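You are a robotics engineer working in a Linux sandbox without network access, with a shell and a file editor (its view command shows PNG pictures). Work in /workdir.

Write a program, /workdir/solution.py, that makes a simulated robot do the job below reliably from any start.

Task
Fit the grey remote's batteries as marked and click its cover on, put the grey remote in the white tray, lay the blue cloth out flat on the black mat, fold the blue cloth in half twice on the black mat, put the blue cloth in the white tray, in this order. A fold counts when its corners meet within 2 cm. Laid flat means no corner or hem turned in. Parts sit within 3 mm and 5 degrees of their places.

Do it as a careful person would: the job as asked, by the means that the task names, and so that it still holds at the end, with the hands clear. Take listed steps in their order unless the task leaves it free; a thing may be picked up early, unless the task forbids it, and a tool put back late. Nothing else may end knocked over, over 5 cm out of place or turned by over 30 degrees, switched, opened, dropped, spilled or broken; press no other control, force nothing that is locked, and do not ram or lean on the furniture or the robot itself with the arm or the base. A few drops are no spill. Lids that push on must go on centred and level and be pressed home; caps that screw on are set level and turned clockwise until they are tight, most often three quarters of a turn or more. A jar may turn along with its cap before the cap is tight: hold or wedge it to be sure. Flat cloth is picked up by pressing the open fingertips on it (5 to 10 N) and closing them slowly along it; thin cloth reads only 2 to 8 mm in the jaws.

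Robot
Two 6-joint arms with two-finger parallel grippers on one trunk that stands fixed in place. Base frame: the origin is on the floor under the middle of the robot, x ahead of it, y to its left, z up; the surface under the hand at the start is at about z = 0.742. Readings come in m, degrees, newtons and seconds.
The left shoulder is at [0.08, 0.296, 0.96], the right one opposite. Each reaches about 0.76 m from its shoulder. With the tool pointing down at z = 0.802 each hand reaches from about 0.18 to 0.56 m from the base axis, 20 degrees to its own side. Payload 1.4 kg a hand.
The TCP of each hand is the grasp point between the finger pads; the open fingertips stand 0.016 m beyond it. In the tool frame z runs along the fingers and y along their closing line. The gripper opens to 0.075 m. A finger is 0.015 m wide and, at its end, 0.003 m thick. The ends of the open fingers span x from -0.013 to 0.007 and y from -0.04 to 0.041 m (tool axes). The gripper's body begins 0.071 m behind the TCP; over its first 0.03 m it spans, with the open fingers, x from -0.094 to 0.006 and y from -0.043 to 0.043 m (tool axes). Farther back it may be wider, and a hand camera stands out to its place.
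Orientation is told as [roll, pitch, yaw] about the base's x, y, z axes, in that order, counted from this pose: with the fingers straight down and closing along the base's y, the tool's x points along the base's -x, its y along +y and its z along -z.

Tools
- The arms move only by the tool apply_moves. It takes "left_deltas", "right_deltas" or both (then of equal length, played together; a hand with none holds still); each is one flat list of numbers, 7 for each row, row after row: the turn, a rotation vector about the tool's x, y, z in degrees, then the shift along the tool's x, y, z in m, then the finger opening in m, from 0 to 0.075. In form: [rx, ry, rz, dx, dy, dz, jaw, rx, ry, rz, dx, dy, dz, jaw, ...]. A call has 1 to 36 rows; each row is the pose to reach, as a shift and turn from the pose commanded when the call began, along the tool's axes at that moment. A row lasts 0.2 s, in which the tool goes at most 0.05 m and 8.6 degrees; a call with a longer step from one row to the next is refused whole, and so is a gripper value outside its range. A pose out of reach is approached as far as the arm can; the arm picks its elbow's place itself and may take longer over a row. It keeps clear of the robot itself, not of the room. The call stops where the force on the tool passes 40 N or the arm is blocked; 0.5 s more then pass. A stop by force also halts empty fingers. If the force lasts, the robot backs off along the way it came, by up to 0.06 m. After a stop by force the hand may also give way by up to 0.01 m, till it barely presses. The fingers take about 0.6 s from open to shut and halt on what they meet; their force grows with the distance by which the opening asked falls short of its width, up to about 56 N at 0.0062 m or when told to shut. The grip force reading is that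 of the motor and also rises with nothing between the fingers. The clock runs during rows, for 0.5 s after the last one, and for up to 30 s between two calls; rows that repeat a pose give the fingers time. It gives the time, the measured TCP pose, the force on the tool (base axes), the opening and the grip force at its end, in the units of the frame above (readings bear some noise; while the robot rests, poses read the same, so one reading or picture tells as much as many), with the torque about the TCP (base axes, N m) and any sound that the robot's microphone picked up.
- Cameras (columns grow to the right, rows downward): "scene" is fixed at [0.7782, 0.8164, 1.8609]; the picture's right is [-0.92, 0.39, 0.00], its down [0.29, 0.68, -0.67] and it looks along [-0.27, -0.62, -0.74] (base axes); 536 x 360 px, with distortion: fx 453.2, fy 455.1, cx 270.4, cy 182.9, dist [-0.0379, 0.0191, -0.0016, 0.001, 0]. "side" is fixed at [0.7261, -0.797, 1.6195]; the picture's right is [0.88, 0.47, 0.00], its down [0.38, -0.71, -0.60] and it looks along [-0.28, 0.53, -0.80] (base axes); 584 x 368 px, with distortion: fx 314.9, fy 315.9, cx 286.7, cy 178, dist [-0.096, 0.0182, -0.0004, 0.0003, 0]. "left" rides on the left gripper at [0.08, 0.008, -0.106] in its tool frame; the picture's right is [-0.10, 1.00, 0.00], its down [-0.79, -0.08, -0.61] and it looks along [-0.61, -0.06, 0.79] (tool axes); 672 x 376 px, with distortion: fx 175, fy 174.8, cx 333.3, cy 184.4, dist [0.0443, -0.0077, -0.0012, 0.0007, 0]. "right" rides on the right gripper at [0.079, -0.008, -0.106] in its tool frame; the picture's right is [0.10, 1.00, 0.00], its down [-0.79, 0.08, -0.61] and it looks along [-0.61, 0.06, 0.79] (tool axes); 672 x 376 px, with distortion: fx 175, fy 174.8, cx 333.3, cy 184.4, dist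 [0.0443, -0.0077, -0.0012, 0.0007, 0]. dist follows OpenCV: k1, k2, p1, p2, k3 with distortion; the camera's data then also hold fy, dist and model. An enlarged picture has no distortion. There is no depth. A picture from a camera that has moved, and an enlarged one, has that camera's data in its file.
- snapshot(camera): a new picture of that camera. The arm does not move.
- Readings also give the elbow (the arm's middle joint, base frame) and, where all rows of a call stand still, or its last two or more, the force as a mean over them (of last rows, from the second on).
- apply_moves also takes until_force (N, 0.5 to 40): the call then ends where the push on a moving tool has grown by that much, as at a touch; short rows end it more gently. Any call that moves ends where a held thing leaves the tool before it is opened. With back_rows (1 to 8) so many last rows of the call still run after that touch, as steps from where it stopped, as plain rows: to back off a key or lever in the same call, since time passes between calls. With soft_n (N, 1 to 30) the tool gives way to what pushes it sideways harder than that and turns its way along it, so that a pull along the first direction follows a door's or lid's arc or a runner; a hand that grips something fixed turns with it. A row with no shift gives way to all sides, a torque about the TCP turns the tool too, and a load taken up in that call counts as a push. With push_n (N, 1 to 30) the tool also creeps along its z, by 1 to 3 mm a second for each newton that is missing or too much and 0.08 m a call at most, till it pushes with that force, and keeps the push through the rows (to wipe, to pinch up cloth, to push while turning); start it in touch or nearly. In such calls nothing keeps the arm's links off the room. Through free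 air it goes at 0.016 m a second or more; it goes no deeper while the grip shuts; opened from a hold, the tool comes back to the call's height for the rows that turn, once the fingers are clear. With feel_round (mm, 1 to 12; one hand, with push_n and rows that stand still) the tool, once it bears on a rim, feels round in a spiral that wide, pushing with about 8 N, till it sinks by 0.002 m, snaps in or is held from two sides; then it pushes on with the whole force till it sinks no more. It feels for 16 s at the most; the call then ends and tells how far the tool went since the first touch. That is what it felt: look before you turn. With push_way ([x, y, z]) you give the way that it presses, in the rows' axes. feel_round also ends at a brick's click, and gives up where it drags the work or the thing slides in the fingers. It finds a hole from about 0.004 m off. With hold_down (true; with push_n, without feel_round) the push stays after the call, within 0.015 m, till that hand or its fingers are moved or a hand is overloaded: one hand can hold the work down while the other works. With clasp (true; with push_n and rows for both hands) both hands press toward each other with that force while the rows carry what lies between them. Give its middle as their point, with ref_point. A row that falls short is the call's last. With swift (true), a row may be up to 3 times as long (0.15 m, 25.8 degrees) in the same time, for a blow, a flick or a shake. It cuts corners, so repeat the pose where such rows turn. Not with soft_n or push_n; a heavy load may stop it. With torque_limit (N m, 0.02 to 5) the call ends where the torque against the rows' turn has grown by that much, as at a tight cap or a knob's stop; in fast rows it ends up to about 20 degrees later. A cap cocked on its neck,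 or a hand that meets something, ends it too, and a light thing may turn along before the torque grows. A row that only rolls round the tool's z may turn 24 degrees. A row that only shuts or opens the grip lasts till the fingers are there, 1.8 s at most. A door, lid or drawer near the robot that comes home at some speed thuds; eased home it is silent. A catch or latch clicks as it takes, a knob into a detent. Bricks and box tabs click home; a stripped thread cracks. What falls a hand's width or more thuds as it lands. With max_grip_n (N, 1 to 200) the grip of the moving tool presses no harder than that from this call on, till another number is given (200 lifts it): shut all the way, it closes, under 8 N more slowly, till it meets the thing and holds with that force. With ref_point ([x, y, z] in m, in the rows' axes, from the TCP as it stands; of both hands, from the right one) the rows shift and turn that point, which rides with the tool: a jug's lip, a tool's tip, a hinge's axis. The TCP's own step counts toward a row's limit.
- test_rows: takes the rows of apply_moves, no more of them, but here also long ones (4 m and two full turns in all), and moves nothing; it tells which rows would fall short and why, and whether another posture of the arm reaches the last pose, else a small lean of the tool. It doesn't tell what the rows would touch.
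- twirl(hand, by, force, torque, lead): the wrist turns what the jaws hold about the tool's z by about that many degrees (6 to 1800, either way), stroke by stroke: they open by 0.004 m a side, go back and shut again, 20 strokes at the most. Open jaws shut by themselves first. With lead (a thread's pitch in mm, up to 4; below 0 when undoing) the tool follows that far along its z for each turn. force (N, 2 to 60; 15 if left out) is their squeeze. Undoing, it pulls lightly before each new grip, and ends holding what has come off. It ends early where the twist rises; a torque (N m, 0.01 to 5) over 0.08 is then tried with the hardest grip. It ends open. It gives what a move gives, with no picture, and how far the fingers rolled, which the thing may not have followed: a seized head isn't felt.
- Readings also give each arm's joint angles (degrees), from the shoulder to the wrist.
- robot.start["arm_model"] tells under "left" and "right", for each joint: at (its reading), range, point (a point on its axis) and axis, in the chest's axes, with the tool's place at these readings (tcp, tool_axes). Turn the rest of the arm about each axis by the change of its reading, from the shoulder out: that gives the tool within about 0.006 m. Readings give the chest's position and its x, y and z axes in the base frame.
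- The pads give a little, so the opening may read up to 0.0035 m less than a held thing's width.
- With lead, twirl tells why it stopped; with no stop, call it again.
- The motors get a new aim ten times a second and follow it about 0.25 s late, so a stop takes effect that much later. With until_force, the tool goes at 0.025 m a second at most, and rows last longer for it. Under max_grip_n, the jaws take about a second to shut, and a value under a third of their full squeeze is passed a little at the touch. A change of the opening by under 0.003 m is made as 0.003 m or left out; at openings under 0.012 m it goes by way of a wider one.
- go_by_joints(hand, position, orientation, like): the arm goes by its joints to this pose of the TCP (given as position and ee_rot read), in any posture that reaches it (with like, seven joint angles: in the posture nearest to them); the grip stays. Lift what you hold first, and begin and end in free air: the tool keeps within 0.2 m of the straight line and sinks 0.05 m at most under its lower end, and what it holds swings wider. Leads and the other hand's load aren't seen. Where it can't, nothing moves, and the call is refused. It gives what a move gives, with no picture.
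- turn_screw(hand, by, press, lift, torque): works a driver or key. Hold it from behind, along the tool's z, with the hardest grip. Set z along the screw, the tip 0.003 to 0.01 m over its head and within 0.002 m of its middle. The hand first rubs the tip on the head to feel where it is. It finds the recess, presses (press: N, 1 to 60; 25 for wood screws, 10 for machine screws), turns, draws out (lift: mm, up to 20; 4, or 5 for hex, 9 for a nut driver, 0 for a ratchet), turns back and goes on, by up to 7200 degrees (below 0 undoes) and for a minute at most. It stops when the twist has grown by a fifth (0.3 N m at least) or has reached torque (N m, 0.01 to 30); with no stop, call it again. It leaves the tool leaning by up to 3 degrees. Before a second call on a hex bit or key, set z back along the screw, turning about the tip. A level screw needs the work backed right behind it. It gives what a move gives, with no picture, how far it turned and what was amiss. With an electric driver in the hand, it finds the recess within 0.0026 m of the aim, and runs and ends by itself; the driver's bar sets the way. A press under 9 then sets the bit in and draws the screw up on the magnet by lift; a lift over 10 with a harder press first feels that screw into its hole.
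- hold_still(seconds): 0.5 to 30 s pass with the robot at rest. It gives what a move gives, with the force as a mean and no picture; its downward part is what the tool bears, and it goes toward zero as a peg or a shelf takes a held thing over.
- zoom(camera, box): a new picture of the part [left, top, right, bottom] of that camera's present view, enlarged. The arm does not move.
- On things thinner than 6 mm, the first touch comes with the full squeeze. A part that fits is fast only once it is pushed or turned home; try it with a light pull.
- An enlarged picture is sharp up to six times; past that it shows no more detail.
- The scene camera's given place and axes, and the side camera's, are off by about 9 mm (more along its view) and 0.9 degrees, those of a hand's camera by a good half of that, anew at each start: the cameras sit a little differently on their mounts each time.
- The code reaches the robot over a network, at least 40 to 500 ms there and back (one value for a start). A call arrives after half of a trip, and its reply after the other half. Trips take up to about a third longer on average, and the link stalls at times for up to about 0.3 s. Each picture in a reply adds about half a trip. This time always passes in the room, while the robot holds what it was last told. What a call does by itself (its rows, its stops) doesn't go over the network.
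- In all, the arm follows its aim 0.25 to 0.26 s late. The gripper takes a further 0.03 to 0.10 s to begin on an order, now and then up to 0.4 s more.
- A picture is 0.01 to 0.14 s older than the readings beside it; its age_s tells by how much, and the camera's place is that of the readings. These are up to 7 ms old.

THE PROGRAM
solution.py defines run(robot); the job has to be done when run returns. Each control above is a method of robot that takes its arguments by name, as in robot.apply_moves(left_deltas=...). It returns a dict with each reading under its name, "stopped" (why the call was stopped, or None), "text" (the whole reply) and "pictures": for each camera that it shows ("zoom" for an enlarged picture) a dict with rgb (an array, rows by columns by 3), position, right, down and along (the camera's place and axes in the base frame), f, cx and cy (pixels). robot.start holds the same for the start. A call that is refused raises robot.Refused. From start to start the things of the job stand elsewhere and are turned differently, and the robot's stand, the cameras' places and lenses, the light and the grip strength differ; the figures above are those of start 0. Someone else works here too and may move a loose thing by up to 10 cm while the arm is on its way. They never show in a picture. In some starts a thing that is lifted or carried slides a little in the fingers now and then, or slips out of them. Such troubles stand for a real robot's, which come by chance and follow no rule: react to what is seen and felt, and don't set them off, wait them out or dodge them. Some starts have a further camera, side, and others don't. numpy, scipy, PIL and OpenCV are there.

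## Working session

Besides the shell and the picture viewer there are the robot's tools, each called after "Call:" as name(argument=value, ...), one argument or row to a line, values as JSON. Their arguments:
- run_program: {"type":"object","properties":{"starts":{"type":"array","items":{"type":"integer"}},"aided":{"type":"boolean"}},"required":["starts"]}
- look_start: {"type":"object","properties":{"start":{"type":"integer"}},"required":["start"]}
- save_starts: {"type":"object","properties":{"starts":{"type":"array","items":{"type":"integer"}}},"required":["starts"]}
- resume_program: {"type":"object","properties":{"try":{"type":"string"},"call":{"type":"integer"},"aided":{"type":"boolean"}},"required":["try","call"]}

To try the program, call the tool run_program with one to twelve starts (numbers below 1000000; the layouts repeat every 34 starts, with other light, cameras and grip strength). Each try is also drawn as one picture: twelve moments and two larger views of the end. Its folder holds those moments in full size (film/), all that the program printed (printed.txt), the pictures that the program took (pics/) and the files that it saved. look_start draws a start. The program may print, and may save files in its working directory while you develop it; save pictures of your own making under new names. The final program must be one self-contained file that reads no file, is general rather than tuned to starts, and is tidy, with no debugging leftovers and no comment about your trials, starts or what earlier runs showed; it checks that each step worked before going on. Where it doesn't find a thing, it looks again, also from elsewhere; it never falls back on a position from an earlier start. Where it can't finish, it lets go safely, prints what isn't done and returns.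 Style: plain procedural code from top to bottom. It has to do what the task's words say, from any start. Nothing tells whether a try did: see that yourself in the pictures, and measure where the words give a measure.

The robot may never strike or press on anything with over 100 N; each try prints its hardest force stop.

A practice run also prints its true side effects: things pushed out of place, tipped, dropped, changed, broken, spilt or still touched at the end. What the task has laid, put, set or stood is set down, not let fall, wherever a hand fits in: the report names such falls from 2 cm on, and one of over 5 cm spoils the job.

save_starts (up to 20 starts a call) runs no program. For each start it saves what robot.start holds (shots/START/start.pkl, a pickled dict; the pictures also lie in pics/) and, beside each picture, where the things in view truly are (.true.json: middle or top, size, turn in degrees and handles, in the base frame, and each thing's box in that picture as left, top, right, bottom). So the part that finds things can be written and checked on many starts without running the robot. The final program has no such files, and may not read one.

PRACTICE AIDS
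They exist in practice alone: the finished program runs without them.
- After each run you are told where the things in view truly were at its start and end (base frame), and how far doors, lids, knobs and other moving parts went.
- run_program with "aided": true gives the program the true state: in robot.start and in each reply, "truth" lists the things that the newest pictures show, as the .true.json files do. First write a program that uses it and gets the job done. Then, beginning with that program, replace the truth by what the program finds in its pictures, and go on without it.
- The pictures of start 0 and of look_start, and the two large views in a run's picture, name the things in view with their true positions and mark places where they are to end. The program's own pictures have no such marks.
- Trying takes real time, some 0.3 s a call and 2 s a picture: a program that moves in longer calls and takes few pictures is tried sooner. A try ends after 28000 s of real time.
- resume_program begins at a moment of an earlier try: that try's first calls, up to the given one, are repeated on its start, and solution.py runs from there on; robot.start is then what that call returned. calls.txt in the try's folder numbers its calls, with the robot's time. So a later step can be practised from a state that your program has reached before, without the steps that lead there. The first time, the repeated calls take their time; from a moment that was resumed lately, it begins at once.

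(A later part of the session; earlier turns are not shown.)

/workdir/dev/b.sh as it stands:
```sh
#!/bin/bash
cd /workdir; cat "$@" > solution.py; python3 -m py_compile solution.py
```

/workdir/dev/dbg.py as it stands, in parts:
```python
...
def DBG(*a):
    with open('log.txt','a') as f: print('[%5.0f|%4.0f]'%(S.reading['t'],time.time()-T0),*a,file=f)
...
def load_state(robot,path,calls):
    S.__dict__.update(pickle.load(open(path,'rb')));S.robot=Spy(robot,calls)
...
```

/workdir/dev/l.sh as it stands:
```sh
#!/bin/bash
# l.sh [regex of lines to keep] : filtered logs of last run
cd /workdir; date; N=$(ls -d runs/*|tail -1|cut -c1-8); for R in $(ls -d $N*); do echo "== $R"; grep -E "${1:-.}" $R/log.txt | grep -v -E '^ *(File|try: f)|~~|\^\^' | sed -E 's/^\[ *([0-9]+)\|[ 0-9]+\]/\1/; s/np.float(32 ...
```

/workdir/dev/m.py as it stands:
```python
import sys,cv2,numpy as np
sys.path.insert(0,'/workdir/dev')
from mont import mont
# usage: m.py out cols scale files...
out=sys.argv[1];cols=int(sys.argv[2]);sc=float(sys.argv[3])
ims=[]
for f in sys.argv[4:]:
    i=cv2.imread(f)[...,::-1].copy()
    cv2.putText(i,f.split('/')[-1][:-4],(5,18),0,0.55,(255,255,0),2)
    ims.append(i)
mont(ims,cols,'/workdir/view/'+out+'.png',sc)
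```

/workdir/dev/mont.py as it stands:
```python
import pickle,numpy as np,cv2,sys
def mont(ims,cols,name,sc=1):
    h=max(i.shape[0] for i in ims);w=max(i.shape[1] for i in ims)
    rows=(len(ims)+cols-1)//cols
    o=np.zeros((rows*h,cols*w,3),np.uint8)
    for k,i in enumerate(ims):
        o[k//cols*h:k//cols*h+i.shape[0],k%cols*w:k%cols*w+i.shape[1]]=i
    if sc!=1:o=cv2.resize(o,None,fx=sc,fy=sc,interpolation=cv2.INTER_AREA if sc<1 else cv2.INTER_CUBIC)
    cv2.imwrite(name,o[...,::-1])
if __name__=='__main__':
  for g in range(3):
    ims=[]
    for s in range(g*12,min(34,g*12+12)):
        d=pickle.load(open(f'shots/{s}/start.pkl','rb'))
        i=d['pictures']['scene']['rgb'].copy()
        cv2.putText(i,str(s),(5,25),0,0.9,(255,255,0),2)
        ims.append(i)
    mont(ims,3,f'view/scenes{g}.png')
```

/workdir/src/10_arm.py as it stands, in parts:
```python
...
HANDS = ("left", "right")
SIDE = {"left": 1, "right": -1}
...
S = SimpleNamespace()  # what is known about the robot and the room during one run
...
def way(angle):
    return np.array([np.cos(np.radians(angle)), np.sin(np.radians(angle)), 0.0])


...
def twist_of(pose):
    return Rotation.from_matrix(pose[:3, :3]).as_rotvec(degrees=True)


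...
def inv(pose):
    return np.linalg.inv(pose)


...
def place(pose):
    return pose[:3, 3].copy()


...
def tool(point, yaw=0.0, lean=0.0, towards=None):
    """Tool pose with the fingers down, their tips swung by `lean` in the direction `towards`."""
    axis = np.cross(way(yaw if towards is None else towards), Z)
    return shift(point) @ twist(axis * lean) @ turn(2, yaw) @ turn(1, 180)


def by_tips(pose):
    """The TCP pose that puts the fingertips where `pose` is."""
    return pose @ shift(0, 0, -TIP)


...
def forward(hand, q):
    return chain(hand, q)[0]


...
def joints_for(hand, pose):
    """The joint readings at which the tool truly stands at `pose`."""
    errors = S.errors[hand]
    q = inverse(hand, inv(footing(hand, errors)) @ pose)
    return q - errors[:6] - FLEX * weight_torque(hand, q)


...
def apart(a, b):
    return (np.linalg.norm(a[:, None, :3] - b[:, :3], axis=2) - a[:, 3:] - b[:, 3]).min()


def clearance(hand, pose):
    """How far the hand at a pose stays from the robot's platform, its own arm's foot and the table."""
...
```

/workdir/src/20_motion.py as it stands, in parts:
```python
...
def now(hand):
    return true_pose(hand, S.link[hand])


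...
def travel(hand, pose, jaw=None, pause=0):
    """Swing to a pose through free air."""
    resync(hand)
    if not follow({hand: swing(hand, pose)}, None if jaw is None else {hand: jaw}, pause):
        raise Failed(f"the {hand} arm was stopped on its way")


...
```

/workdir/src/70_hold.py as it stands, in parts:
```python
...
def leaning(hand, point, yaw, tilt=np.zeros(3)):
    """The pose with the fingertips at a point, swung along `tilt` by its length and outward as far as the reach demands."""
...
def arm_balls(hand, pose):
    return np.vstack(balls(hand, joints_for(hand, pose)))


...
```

Call:
resume_program(
  try="020_start1",
  call=210,
  aided=true,
)

```text
start 1: the program ran to its end; ended at 431 s after 90 calls; force stops 0; side effects: hb cloth is still touched; picture: runs/059_start1/film.png
truly, at the start (base frame, m): grey remote middle [0.362, 0.299, 0.751], turned -94.0 degrees; red battery middle [0.269, 0.489, 0.747], turned 28.0 degrees; red battery middle [0.223, 0.281, 0.747], turned -67.0 degrees; battery cover middle [0.288, 0.243, 0.746], turned -81.0 degrees; white tray top [0.485, -0.418, 0.744], turned -67.0 degrees; blue cloth middle [0.549, 0.351, 0.757], its own corners [[0.447, 0.368, 0.741], [0.49, 0.269, 0.741], [0.627, 0.377, 0.741], [0.498, 0.445, 0.747]], 30% lying open; black mat top [0.436, -0.03, 0.742], turned -90.0 degrees; battery rest middle [0.269, 0.35, 0.745], turned -90.0 degrees
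truly, at the end (base frame, m): grey remote middle [0.362, 0.299, 0.751], turned -94.0 degrees; red battery middle [0.269, 0.489, 0.747], turned 28.0 degrees; red battery middle [0.223, 0.281, 0.747], turned -67.0 degrees; battery cover middle [0.288, 0.243, 0.746], turned -81.0 degrees; white tray top [0.485, -0.418, 0.744], turned -67.0 degrees; blue cloth middle [0.32, -0.028, 0.966], its own corners [[0.255, -0.052, 1.096], [0.262, 0.008, 0.993], [0.297, -0.053, 0.779], [0.32, -0.098, 0.868]], 10% lying open; black mat top [0.436, -0.03, 0.742], turned -90.0 degrees
```

```bash
cd /workdir && W=250 dev/l.sh | grep -v 'held thing'; python3 dev/m.py a 6 0.38 $(ls -tr $(ls -d runs/*|tail -1)/[ms]0*.png | tail -n +8)
```

```text
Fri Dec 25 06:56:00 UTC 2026
== runs/059_start1
318 SURVEY 1 area 0.97 [(0, 62, 3), (1, 87, 2), (2, 95, 2), (3, 91, 1)]
318 flat [[292, 125, 2], [596, 98, 2], [575, -194, 5], [276, -192, 7]] open 0.94 top 19 d [293, 299, 305, 317, 426, 432]
337 nip left 0.052000000000000005 gap 0.0023
357 nip right 0.052000000000000005 gap 0.0022
359 taken [[372, 105, 94], [581, 116, 1], [574, -196, 1], [359, -168, 94]] open 0.67 top 106 d [229, 236, 273, 312, 372, 374]
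363 span 0.253 0.253
364 span 0.271 0.268
365 span 0.289 0.278
366 span 0.307 0.282
366 hung [[243, -16, 323], [239, 17, 64], [394, -240, 35], [413, -258, 320]] open 0.12 top 340 d [261, 286, 296, 302, 395, 414]
376 draped [[336, 47, 63], [300, 58, 8], [458, -212, 9], [508, -187, 61]] open 0.51 top 74 d [67, 76, 290, 291, 312, 326]
376 spots {'left': array([0.3187, 0.0544, 0.744 ]), 'right': array([ 0.4596, -0.1946, 0.744 ])} 0.2860459428391984 0.27797289753498783
378 placed [[309, 52, 10], [301, 58, 9], [457, -211, 8], [456, -200, 9]] open 0.47 top 22 d [10, 11, 291, 301, 301, 311]
386 SURVEY 13 area 0.47 [(0, 93, 4), (1, 92, 2), (2, 86, 2), (3, 95, 3)]
386 half [[305, 58, 15], [301, 58, 10], [457, -211, 7], [447, -202, 2]] open 0.48 top 24 d [6, 14, 296, 298, 309, 311]
386 STATE half call 271
401 nip left 0.06 gap 0.0036
407 >> call 286 ['right hand out of reach, approached as far as the arm can: row 3 (row 3: the arm would meet the other arm; short by 0.004 m and 4 degrees)']
408 >> call 287 ['right hand out of reach, approached as far as the arm can: row 1 (row 1: the arm would meet the other arm; short by 0.011 m and 6 degrees)']
424 nip right 0.06 gap 0.0023
426 taken [[340, 110, 123], [390, 107, 10], [451, -175, 5], [380, -109, 1]] open 0.35 top 126 d [96, 124, 216, 254, 288, 327]
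430 >> call 300 ['left hand out of reach, approached as far as the arm can: row 1 (row 1: the arm would meet the other arm; short by 0.007 m and 0 degrees)']
431 Traceback (most recent call last):
 fold({'left':corner_at(c,carry(F,[.08,.16,0])),'right':corner_at(c,carry(F,[-.08,.16,0]))},.021,m,0,.15)
 span = stretch(); tc('hung'); pic(shot('x', 'scene', S.station[:3] - 0.15 * Z).rgb[..., ::-1], 'm')
 lead((middle, facing, span), pause=1)
 raise Failed("an arm was stopped while it led the cloth")
<run_path>.Failed: an arm was stopped while it led the cloth
```

View /workdir/view/a.png

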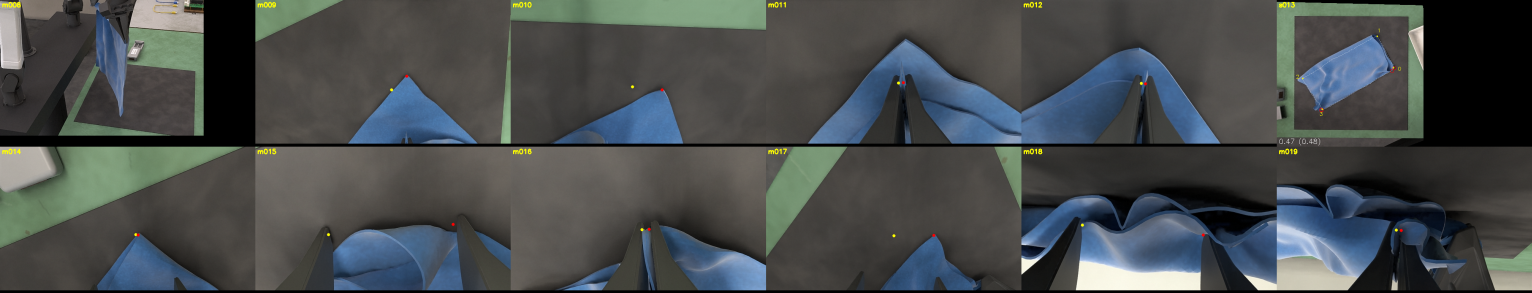

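```bash
cd /workdir && cat > dev/e7.py <<'EOF'
import re
def probe(tag,make):
    spans=np.r_[.26,.2,np.arange(.16,.02,-.005)];d={h+'_deltas':[] for h in HANDS};P=[]
    try:
        for s in spans:
            p=make(s);P.append(p)
            for h in HANDS:
                st=inv(forward(h,S.command[h]))@forward(h,joints_for(h,p[h]));d[h+'_deltas']+=[float(v) for v in(*twist_of(st),*place(st),0)]
        t=S.robot.test_rows(**d)['text']
    except Exception as e: DBG(tag,repr(e)[:200]);return
    if not P0: P0.append(1);DBG(t)
    n=[int(x) for x in re.findall(r'rows? (\d+)',t)]
    k=min(n)-1 if n else len(spans)-1
    DBG(tag,'span',round(spans[k],3),'mine',round(1000*apart(*[arm_balls(h,P[k][h]) for h in HANDS])),'clr',[round(1000*clearance(h,P[k][h])) for h in HANDS],'' if 'other arm' in t else t[:100])
P0=[]
@guard
def run(robot):
    load_state(robot,'/workdir/runs/048_start5/cal.pkl',35)
    f=-55;ac=way(f+90);p=np.array([.36,.1,.75])
    for sl in(-45,-20,0,20):
        for tl in(35,50):
            for pr in(0,15):
                probe(('pick',sl,tl,pr),lambda s:{'left':leaning('left',p+ac*s/2+.01*Z,f+sl,-tl*ac),'right':by_tips(tool(p-ac*s/2,f+45,pr))})
    ac=Y
    for p in([.29,-.04,1.05],[.58,-.04,.83],[.37,-.04,.755]):
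        for sp in(0,25,45):
            for t in(25,35,45):
                probe((p[0],sp,t),lambda s:{h:leaning(h,np.array(p)+SIDE[h]*ac*s/2,-SIDE[h]*sp,-SIDE[h]*t*ac) for h in HANDS})
EOF
dev/b.sh src/[1-7]*.py dev/dbg.py dev/e7.py
```

```text
(no output)
```

Call:
resume_program(
  try="048_start5",
  call=35,
)

```text
start 5: the program ran to its end; ended at 108 s after 43 calls; force stops 0; side effects: none; picture: runs/060_start5/film.png
truly, at the start (base frame, m): grey remote middle [0.374, 0.261, 0.752], turned -105.0 degrees; red battery middle [0.229, 0.31, 0.747], turned -67.0 degrees; red battery middle [0.373, 0.436, 0.747], turned -39.0 degrees; battery cover middle [0.246, 0.233, 0.746], turned -108.0 degrees; white tray top [0.502, -0.415, 0.744], turned -71.0 degrees; blue cloth middle [0.554, 0.313, 0.762], its own corners [[0.455, 0.348, 0.741], [0.481, 0.244, 0.741], [0.615, 0.288, 0.742], [0.55, 0.426, 0.741]], 24% lying open; black mat top [0.436, -0.03, 0.742], turned -90.0 degrees; battery rest middle [0.269, 0.35, 0.745], turned -90.0 degrees
truly, at the end (base frame, m): grey remote middle [0.374, 0.261, 0.752], turned -105.0 degrees; red battery middle [0.229, 0.31, 0.747], turned -67.0 degrees; red battery middle [0.373, 0.436, 0.747], turned -39.0 degrees; battery cover middle [0.246, 0.233, 0.746], turned -108.0 degrees; white tray top [0.502, -0.415, 0.744], turned -71.0 degrees; blue cloth middle [0.554, 0.313, 0.762], its own corners [[0.455, 0.348, 0.741], [0.481, 0.244, 0.741], [0.615, 0.288, 0.742], [0.55, 0.426, 0.741]], 24% lying open; black mat top [0.436, -0.03, 0.742], turned -90.0 degrees; battery rest middle [0.269, 0.35, 0.745], turned -90.0 degrees; white tray middle [0.502, -0.415, 0.752], turned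 -71.0 degrees; round lens middle [0.286, -0.705, 0.758], turned -90.0 degrees; round lens middle [0.336, -0.705, 0.758], turned -90.0 degrees; round lens middle [0.286, -0.745, 0.758], turned -90.0 degrees; round lens middle [0.336, -0.745, 0.758], turned -90.0 degrees; round lens middle [0.286, -0.785, 0.758], turned -90.0 degrees; round lens middle [0.336, -0.785, 0.758], turned -90.0 degrees
```

```bash
cd /workdir && W=400 dev/l.sh
```

```text
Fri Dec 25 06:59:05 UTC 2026
== runs/060_start5
84 every row is in reach
84 ('pick', -45, 35, 0) span 0.02 mine -41 clr [37, 46] every row is in reach
84 ('pick', -45, 35, 15) span 0.26 mine 150 clr [42, -12] right hand would fall short: row 1, 2, 3, 4, 5, 6, 7, 8, 9, 10, 11, 12, 13, 14, 15, 16, 17, 18, 19, 
84 ('pick', -45, 50, 0) span 0.02 mine -21 clr [29, 46] every row is in reach
84 ('pick', -45, 50, 15) span 0.26 mine 159 clr [38, -12] right hand would fall short: row 1, 2, 3, 4, 5, 6, 7, 8, 9, 10, 11, 12, 13, 14, 15, 16, 17, 18, 19, 
84 ('pick', -20, 35, 0) span 0.02 mine -23 clr [34, 46] every row is in reach
84 ('pick', -20, 35, 15) span 0.26 mine 156 clr [40, -12] right hand would fall short: row 1, 2, 3, 4, 5, 6, 7, 8, 9, 10, 11, 12, 13, 14, 15, 16, 17, 18, 19, 
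84 ('pick', -20, 50, 0) span 0.02 mine -16 clr [25, 46] every row is in reach
84 ('pick', -20, 50, 15) span 0.26 mine 172 clr [34, -12] right hand would fall short: row 1, 2, 3, 4, 5, 6, 7, 8, 9, 10, 11, 12, 13, 14, 15, 16, 17, 18, 19, 
84 ('pick', 0, 35, 0) span 0.02 mine -31 clr [33, 46] every row is in reach
84 ('pick', 0, 35, 15) span 0.26 mine 159 clr [39, -12] right hand would fall short: row 1, 2, 3, 4, 5, 6, 7, 8, 9, 10, 11, 12, 13, 14, 15, 16, 17, 18, 19, 
84 ('pick', 0, 50, 0) span 0.02 mine -14 clr [23, 46] every row is in reach
84 ('pick', 0, 50, 15) span 0.26 mine 174 clr [31, -12] right hand would fall short: row 1, 2, 3, 4, 5, 6, 7, 8, 9, 10, 11, 12, 13, 14, 15, 16, 17, 18, 19, 
84 ('pick', 20, 35, 0) span 0.02 mine -29 clr [24, 46] every row is in reach
84 ('pick', 20, 35, 15) span 0.26 mine 160 clr [38, -12] right hand would fall short: row 1, 2, 3, 4, 5, 6, 7, 8, 9, 10, 11, 12, 13, 14, 15, 16, 17, 18, 19, 
84 ('pick', 20, 50, 0) span 0.02 mine -23 clr [19, 46] every row is in reach
84 ('pick', 20, 50, 15) span 0.26 mine 177 clr [29, -12] right hand would fall short: row 1, 2, 3, 4, 5, 6, 7, 8, 9, 10, 11, 12, 13, 14, 15, 16, 17, 18, 19, 
84 (0.29, 0, 25) span 0.02 mine -10 clr [133, 116] every row is in reach
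84 (0.29, 0, 35) span 0.02 mine 7 clr [150, 125] every row is in reach
84 (0.29, 0, 45) span 0.02 mine 25 clr [163, 129] every row is in reach
84 (0.29, 25, 25) span 0.02 mine -33 clr [101, 90] every row is in reach
84 (0.29, 25, 35) span 0.02 mine -18 clr [123, 107] every row is in reach
84 (0.29, 25, 45) span 0.02 mine -2 clr [145, 117] every row is in reach
84 (0.29, 45, 25) span 0.02 mine -30 clr [88, 90] every row is in reach
84 (0.29, 45, 35) span 0.02 mine -27 clr [118, 112] every row is in reach
84 (0.29, 45, 45) span 0.02 mine -14 clr [146, 125] every row is in reach
84 (0.58, 0, 25) span 0.02 mine 4 clr [97, 103] every row is in reach
84 (0.58, 0, 35) span 0.02 mine 18 clr [91, 96] every row is in reach
84 (0.58, 0, 45) span 0.02 mine 34 clr [83, 88] every row is in reach
84 (0.58, 25, 25) span 0.02 mine -21 clr [101, 108] every row is in reach
84 (0.58, 25, 35) span 0.02 mine -3 clr [95, 101] every row is in reach
84 (0.58, 25, 45) span 0.02 mine 16 clr [88, 93] every row is in reach
84 (0.58, 45, 25) span 0.02 mine -32 clr [106, 113] every row is in reach
84 (0.58, 45, 35) span 0.02 mine -20 clr [99, 106] every row is in reach
84 (0.58, 45, 45) span 0.02 mine -1 clr [88, 99] every row is in reach
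84 (0.37, 0, 25) span 0.02 mine -12 clr [34, 35] every row is in reach
84 (0.37, 0, 35) span 0.02 mine 5 clr [26, 27] every row is in reach
84 (0.37, 0, 45) span 0.02 mine 22 clr [16, 18] every row is in reach
84 (0.37, 25, 25) span 0.02 mine -28 clr [37, 36] every row is in reach
84 (0.37, 25, 35) span 0.02 mine -18 clr [28, 29] every row is in reach
84 (0.37, 25, 45) span 0.02 mine -4 clr [20, 21] every row is in reach
84 (0.37, 45, 25) span 0.02 mine -29 clr [39, 39] every row is in reach
84 (0.37, 45, 35) span 0.02 mine -28 clr [31, 32] every row is in reach
84 (0.37, 45, 45) span 0.02 mine -15 clr [23, 25] every row is in reach
```

```bash
cd /workdir && cat > dev/e7.py <<'EOF'
import re
def probe(tag,L,make):
    travel('left',L,0)
    spans=np.r_[np.arange(.17,.02,-.005)];d=[];P=[]
    for s in spans:
        p=make(s);P.append(p)
        st=inv(forward('right',S.command['right']))@forward('right',joints_for('right',p));d+=[float(v) for v in(*twist_of(st),*place(st),0.0)]
    t=S.robot.test_rows(right_deltas=d)['text']
    n=[int(x) for x in re.findall(r'row (\d+): the arm would meet the other',t)] or [int(x) for x in re.findall(r'rows? (\d+)',t)]
    k=min(n)-1 if n else len(spans)-1
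    DBG(tag,'span',round(spans[k],3),'mine',round(1000*apart(arm_balls('left',now('left')),arm_balls('right',P[k]))),'' if 'other arm' in t else t[:30])
@guard
def run(robot):
    load_state(robot,'/workdir/runs/048_start5/cal.pkl',35)
    f=-55;ac=way(f+90);p=np.array([.45,.14,.78])
    for sl in(-45,-20,0):
        for tl in(35,50):
            for sr,pr in((45,0),(25,0),(45,15)):
                probe(('pick',sl,tl,sr,pr),leaning('left',p+.01*Z,f+sl,-tl*ac),lambda s:by_tips(tool(p-ac*s,f+sr,pr)))
    ac=Y
    for p in([.29,0,1.05],[.58,0,.83],[.37,0,.78]):
        for sp in(0,25,45):
            for t in(30,42):
                probe((p[0],sp,t),leaning('left',np.array(p),-sp,-t*ac),lambda s:leaning('right',np.array(p)-ac*s,sp,t*ac))
EOF
dev/b.sh src/[1-7]*.py dev/dbg.py dev/e7.py
```

```text
(no output)
```

Call:
resume_program(
  try="048_start5",
  call=35,
)

```text
start 5: the program ran to its end; ended at 89 s after 1 calls; force stops 0; side effects: none; picture: runs/061_start5/film.png
truly, at the start (base frame, m): grey remote middle [0.374, 0.261, 0.752], turned -105.0 degrees; red battery middle [0.229, 0.31, 0.747], turned -67.0 degrees; red battery middle [0.373, 0.436, 0.747], turned -39.0 degrees; battery cover middle [0.246, 0.233, 0.746], turned -108.0 degrees; white tray top [0.502, -0.415, 0.744], turned -71.0 degrees; blue cloth middle [0.554, 0.313, 0.762], its own corners [[0.455, 0.348, 0.741], [0.481, 0.244, 0.741], [0.615, 0.288, 0.742], [0.55, 0.426, 0.741]], 24% lying open; black mat top [0.436, -0.03, 0.742], turned -90.0 degrees; battery rest middle [0.269, 0.35, 0.745], turned -90.0 degrees
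truly, at the end (base frame, m): grey remote middle [0.374, 0.261, 0.752], turned -105.0 degrees; red battery middle [0.229, 0.31, 0.747], turned -67.0 degrees; red battery middle [0.373, 0.436, 0.747], turned -39.0 degrees; battery cover middle [0.246, 0.233, 0.746], turned -108.0 degrees; white tray top [0.502, -0.415, 0.744], turned -71.0 degrees; blue cloth middle [0.554, 0.313, 0.762], its own corners [[0.455, 0.348, 0.741], [0.481, 0.244, 0.741], [0.615, 0.288, 0.742], [0.55, 0.426, 0.741]], 24% lying open; black mat top [0.436, -0.03, 0.742], turned -90.0 degrees; battery rest middle [0.269, 0.35, 0.745], turned -90.0 degrees; white tray middle [0.502, -0.415, 0.752], turned -71.0 degrees; round lens middle [0.286, -0.705, 0.758], turned -90.0 degrees; round lens middle [0.336, -0.705, 0.758], turned -90.0 degrees; round lens middle [0.286, -0.745, 0.758], turned -90.0 degrees; round lens middle [0.336, -0.745, 0.758], turned -90.0 degrees; round lens middle [0.286, -0.785, 0.758], turned -90.0 degrees; round lens middle [0.336, -0.785, 0.758], turned -90.0 degrees
  r = _umath_linalg.det(a, signature=signature)
```

```bash
cd /workdir && W=200 dev/l.sh
```

```text
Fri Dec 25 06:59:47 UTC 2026
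== runs/061_start5
89 Traceback (most recent call last):
 probe(('pick',sl,tl,sr,pr),leaning('left',p+.01*Z,f+sl,-tl*ac),lambda s:by_tips(tool(p-ac*s,f+sr,pr)))
 st=inv(forward('right',S.command['right']))@forward('right',joints_for('right',p));d+=[float(v) for v in(*twist_of(st),*place(st),0)]
 return Rotation.from_matrix(pose[:3, :3]).as_rotvec(degrees=True)
 u, s, vh = gufunc(a, signature=signature)
 raise LinAlgError("SVD did not converge")
numpy.linalg.LinAlgError: SVD did not converge
```

```bash
cd /workdir && sed -i 's/p=np.array(\[.45,.14,.78\])/p=np.array([.41,.1,.77])/; s/        p=make(s);P.append(p)/        p=make(s)\n        if room("right",p)<1: break\n        P.append(p)/; s/else len(spans)-1/else len(P)-1/' dev/e7.py && dev/b.sh src/[1-7]*.py dev/dbg.py dev/e7.py
```

```text
(no output)
```

Call:
resume_program(
  try="048_start5",
  call=35,
)

```text
start 5: the program ran to its end; ended at 165 s after 72 calls; force stops 0; side effects: none; picture: runs/062_start5/film.png
truly, at the start (base frame, m): grey remote middle [0.374, 0.261, 0.752], turned -105.0 degrees; red battery middle [0.229, 0.31, 0.747], turned -67.0 degrees; red battery middle [0.373, 0.436, 0.747], turned -39.0 degrees; battery cover middle [0.246, 0.233, 0.746], turned -108.0 degrees; white tray top [0.502, -0.415, 0.744], turned -71.0 degrees; blue cloth middle [0.554, 0.313, 0.762], its own corners [[0.455, 0.348, 0.741], [0.481, 0.244, 0.741], [0.615, 0.288, 0.742], [0.55, 0.426, 0.741]], 24% lying open; black mat top [0.436, -0.03, 0.742], turned -90.0 degrees; battery rest middle [0.269, 0.35, 0.745], turned -90.0 degrees
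truly, at the end (base frame, m): grey remote middle [0.374, 0.261, 0.752], turned -105.0 degrees; red battery middle [0.229, 0.31, 0.747], turned -67.0 degrees; red battery middle [0.373, 0.436, 0.747], turned -39.0 degrees; battery cover middle [0.246, 0.233, 0.746], turned -108.0 degrees; white tray top [0.502, -0.415, 0.744], turned -71.0 degrees; blue cloth middle [0.554, 0.313, 0.762], its own corners [[0.455, 0.348, 0.741], [0.481, 0.244, 0.741], [0.615, 0.288, 0.742], [0.55, 0.426, 0.741]], 24% lying open; black mat top [0.436, -0.03, 0.742], turned -90.0 degrees; white tray middle [0.502, -0.415, 0.752], turned -71.0 degrees; battery rest middle [0.269, 0.35, 0.745], turned -90.0 degrees; round lens middle [0.286, -0.705, 0.758], turned -90.0 degrees; round lens middle [0.336, -0.705, 0.758], turned -90.0 degrees; round lens middle [0.286, -0.745, 0.758], turned -90.0 degrees; round lens middle [0.336, -0.745, 0.758], turned -90.0 degrees; round lens middle [0.286, -0.785, 0.758], turned -90.0 degrees; round lens middle [0.336, -0.785, 0.758], turned -90.0 degrees
```

```bash
cd /workdir && W=200 dev/l.sh
```

```text
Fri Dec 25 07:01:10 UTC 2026
== runs/062_start5
90 ('pick', -45, 35, 45, 0) span 0.085 mine -28 
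91 ('pick', -45, 35, 25, 0) span 0.125 mine 24 
93 ('pick', -45, 35, 45, 15) span 0.025 mine -19 
95 ('pick', -45, 50, 45, 0) span 0.115 mine 15 
96 ('pick', -45, 50, 25, 0) span 0.035 mine -17 
98 ('pick', -45, 50, 45, 15) span 0.02 mine -18 
100 ('pick', -20, 35, 45, 0) span 0.07 mine -8 
102 ('pick', -20, 35, 25, 0) span 0.06 mine -18 
104 ('pick', -20, 35, 45, 15) span 0.035 mine -27 
106 ('pick', -20, 50, 45, 0) span 0.055 mine -18 
107 ('pick', -20, 50, 25, 0) span 0.03 mine -18 every row is in reach
109 ('pick', -20, 50, 45, 15) span 0.02 mine -13 every row is in reach
111 ('pick', 0, 35, 45, 0) span 0.06 mine -13 
113 ('pick', 0, 35, 25, 0) span 0.045 mine -12 
115 ('pick', 0, 35, 45, 15) span 0.03 mine -33 
117 ('pick', 0, 50, 45, 0) span 0.045 mine -8 every row is in reach
119 ('pick', 0, 50, 25, 0) span 0.03 mine -12 every row is in reach
120 ('pick', 0, 50, 45, 15) span 0.02 mine -14 every row is in reach
124 (0.29, 0, 30) span 0.02 mine -2 every row is in reach
126 (0.29, 0, 42) span 0.02 mine 24 every row is in reach
129 (0.29, 25, 30) span 0.02 mine -22 every row is in reach
131 (0.29, 25, 42) span 0.02 mine -6 every row is in reach
133 (0.29, 45, 30) span 0.025 mine -25 
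136 (0.29, 45, 42) span 0.02 mine -19 every row is in reach
140 (0.58, 0, 30) span 0.02 mine 14 every row is in reach
141 (0.58, 0, 42) span 0.02 mine 32 every row is in reach
144 (0.58, 25, 30) span 0.02 mine -12 every row is in reach
146 (0.58, 25, 42) span 0.02 mine 16 every row is in reach
148 (0.58, 45, 30) span 0.02 mine -20 every row is in reach
150 (0.58, 45, 42) span 0.02 mine -2 every row is in reach
154 (0.37, 0, 30) span 0.02 mine -6 every row is in reach
156 (0.37, 0, 42) span 0.02 mine 20 every row is in reach
158 (0.37, 25, 30) span 0.02 mine -24 every row is in reach
160 (0.37, 25, 42) span 0.02 mine -8 every row is in reach
162 (0.37, 45, 30) span 0.02 mine -21 
164 (0.37, 45, 42) span 0.02 mine -16 every row is in reach
```

```bash
cd /workdir; wc -l src/*.py dev/*.py; ls runs | tail -5
```

```text
   245 src/10_arm.py
   228 src/20_motion.py
   307 src/30_camera.py
   235 src/40_parts.py
   492 src/50_remote.py
    95 src/60_see.py
   193 src/70_hold.py
   229 dev/c0.py
    16 dev/c1.py
    43 dev/cal1.py
    47 dev/cal2.py
    16 dev/cal3.py
    99 dev/dbg.py
    13 dev/e1.py
     9 dev/e10.py
    19 dev/e2.py
    18 dev/e3.py
    29 dev/e4.py
    19 dev/e5.py
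    17 dev/e6.py
    26 dev/e7.py
    36 dev/e8.py
    13 dev/e9.py
     3 dev/fv.py
    18 dev/kin.py
   112 dev/lib0.py
    11 dev/m.py
    18 dev/mont.py
     7 dev/off.py
    13 dev/summ.py
    19 dev/t.py
    20 dev/t2.py
  2665 total
058_start1
059_start1
060_start5
061_start5
062_start5
```

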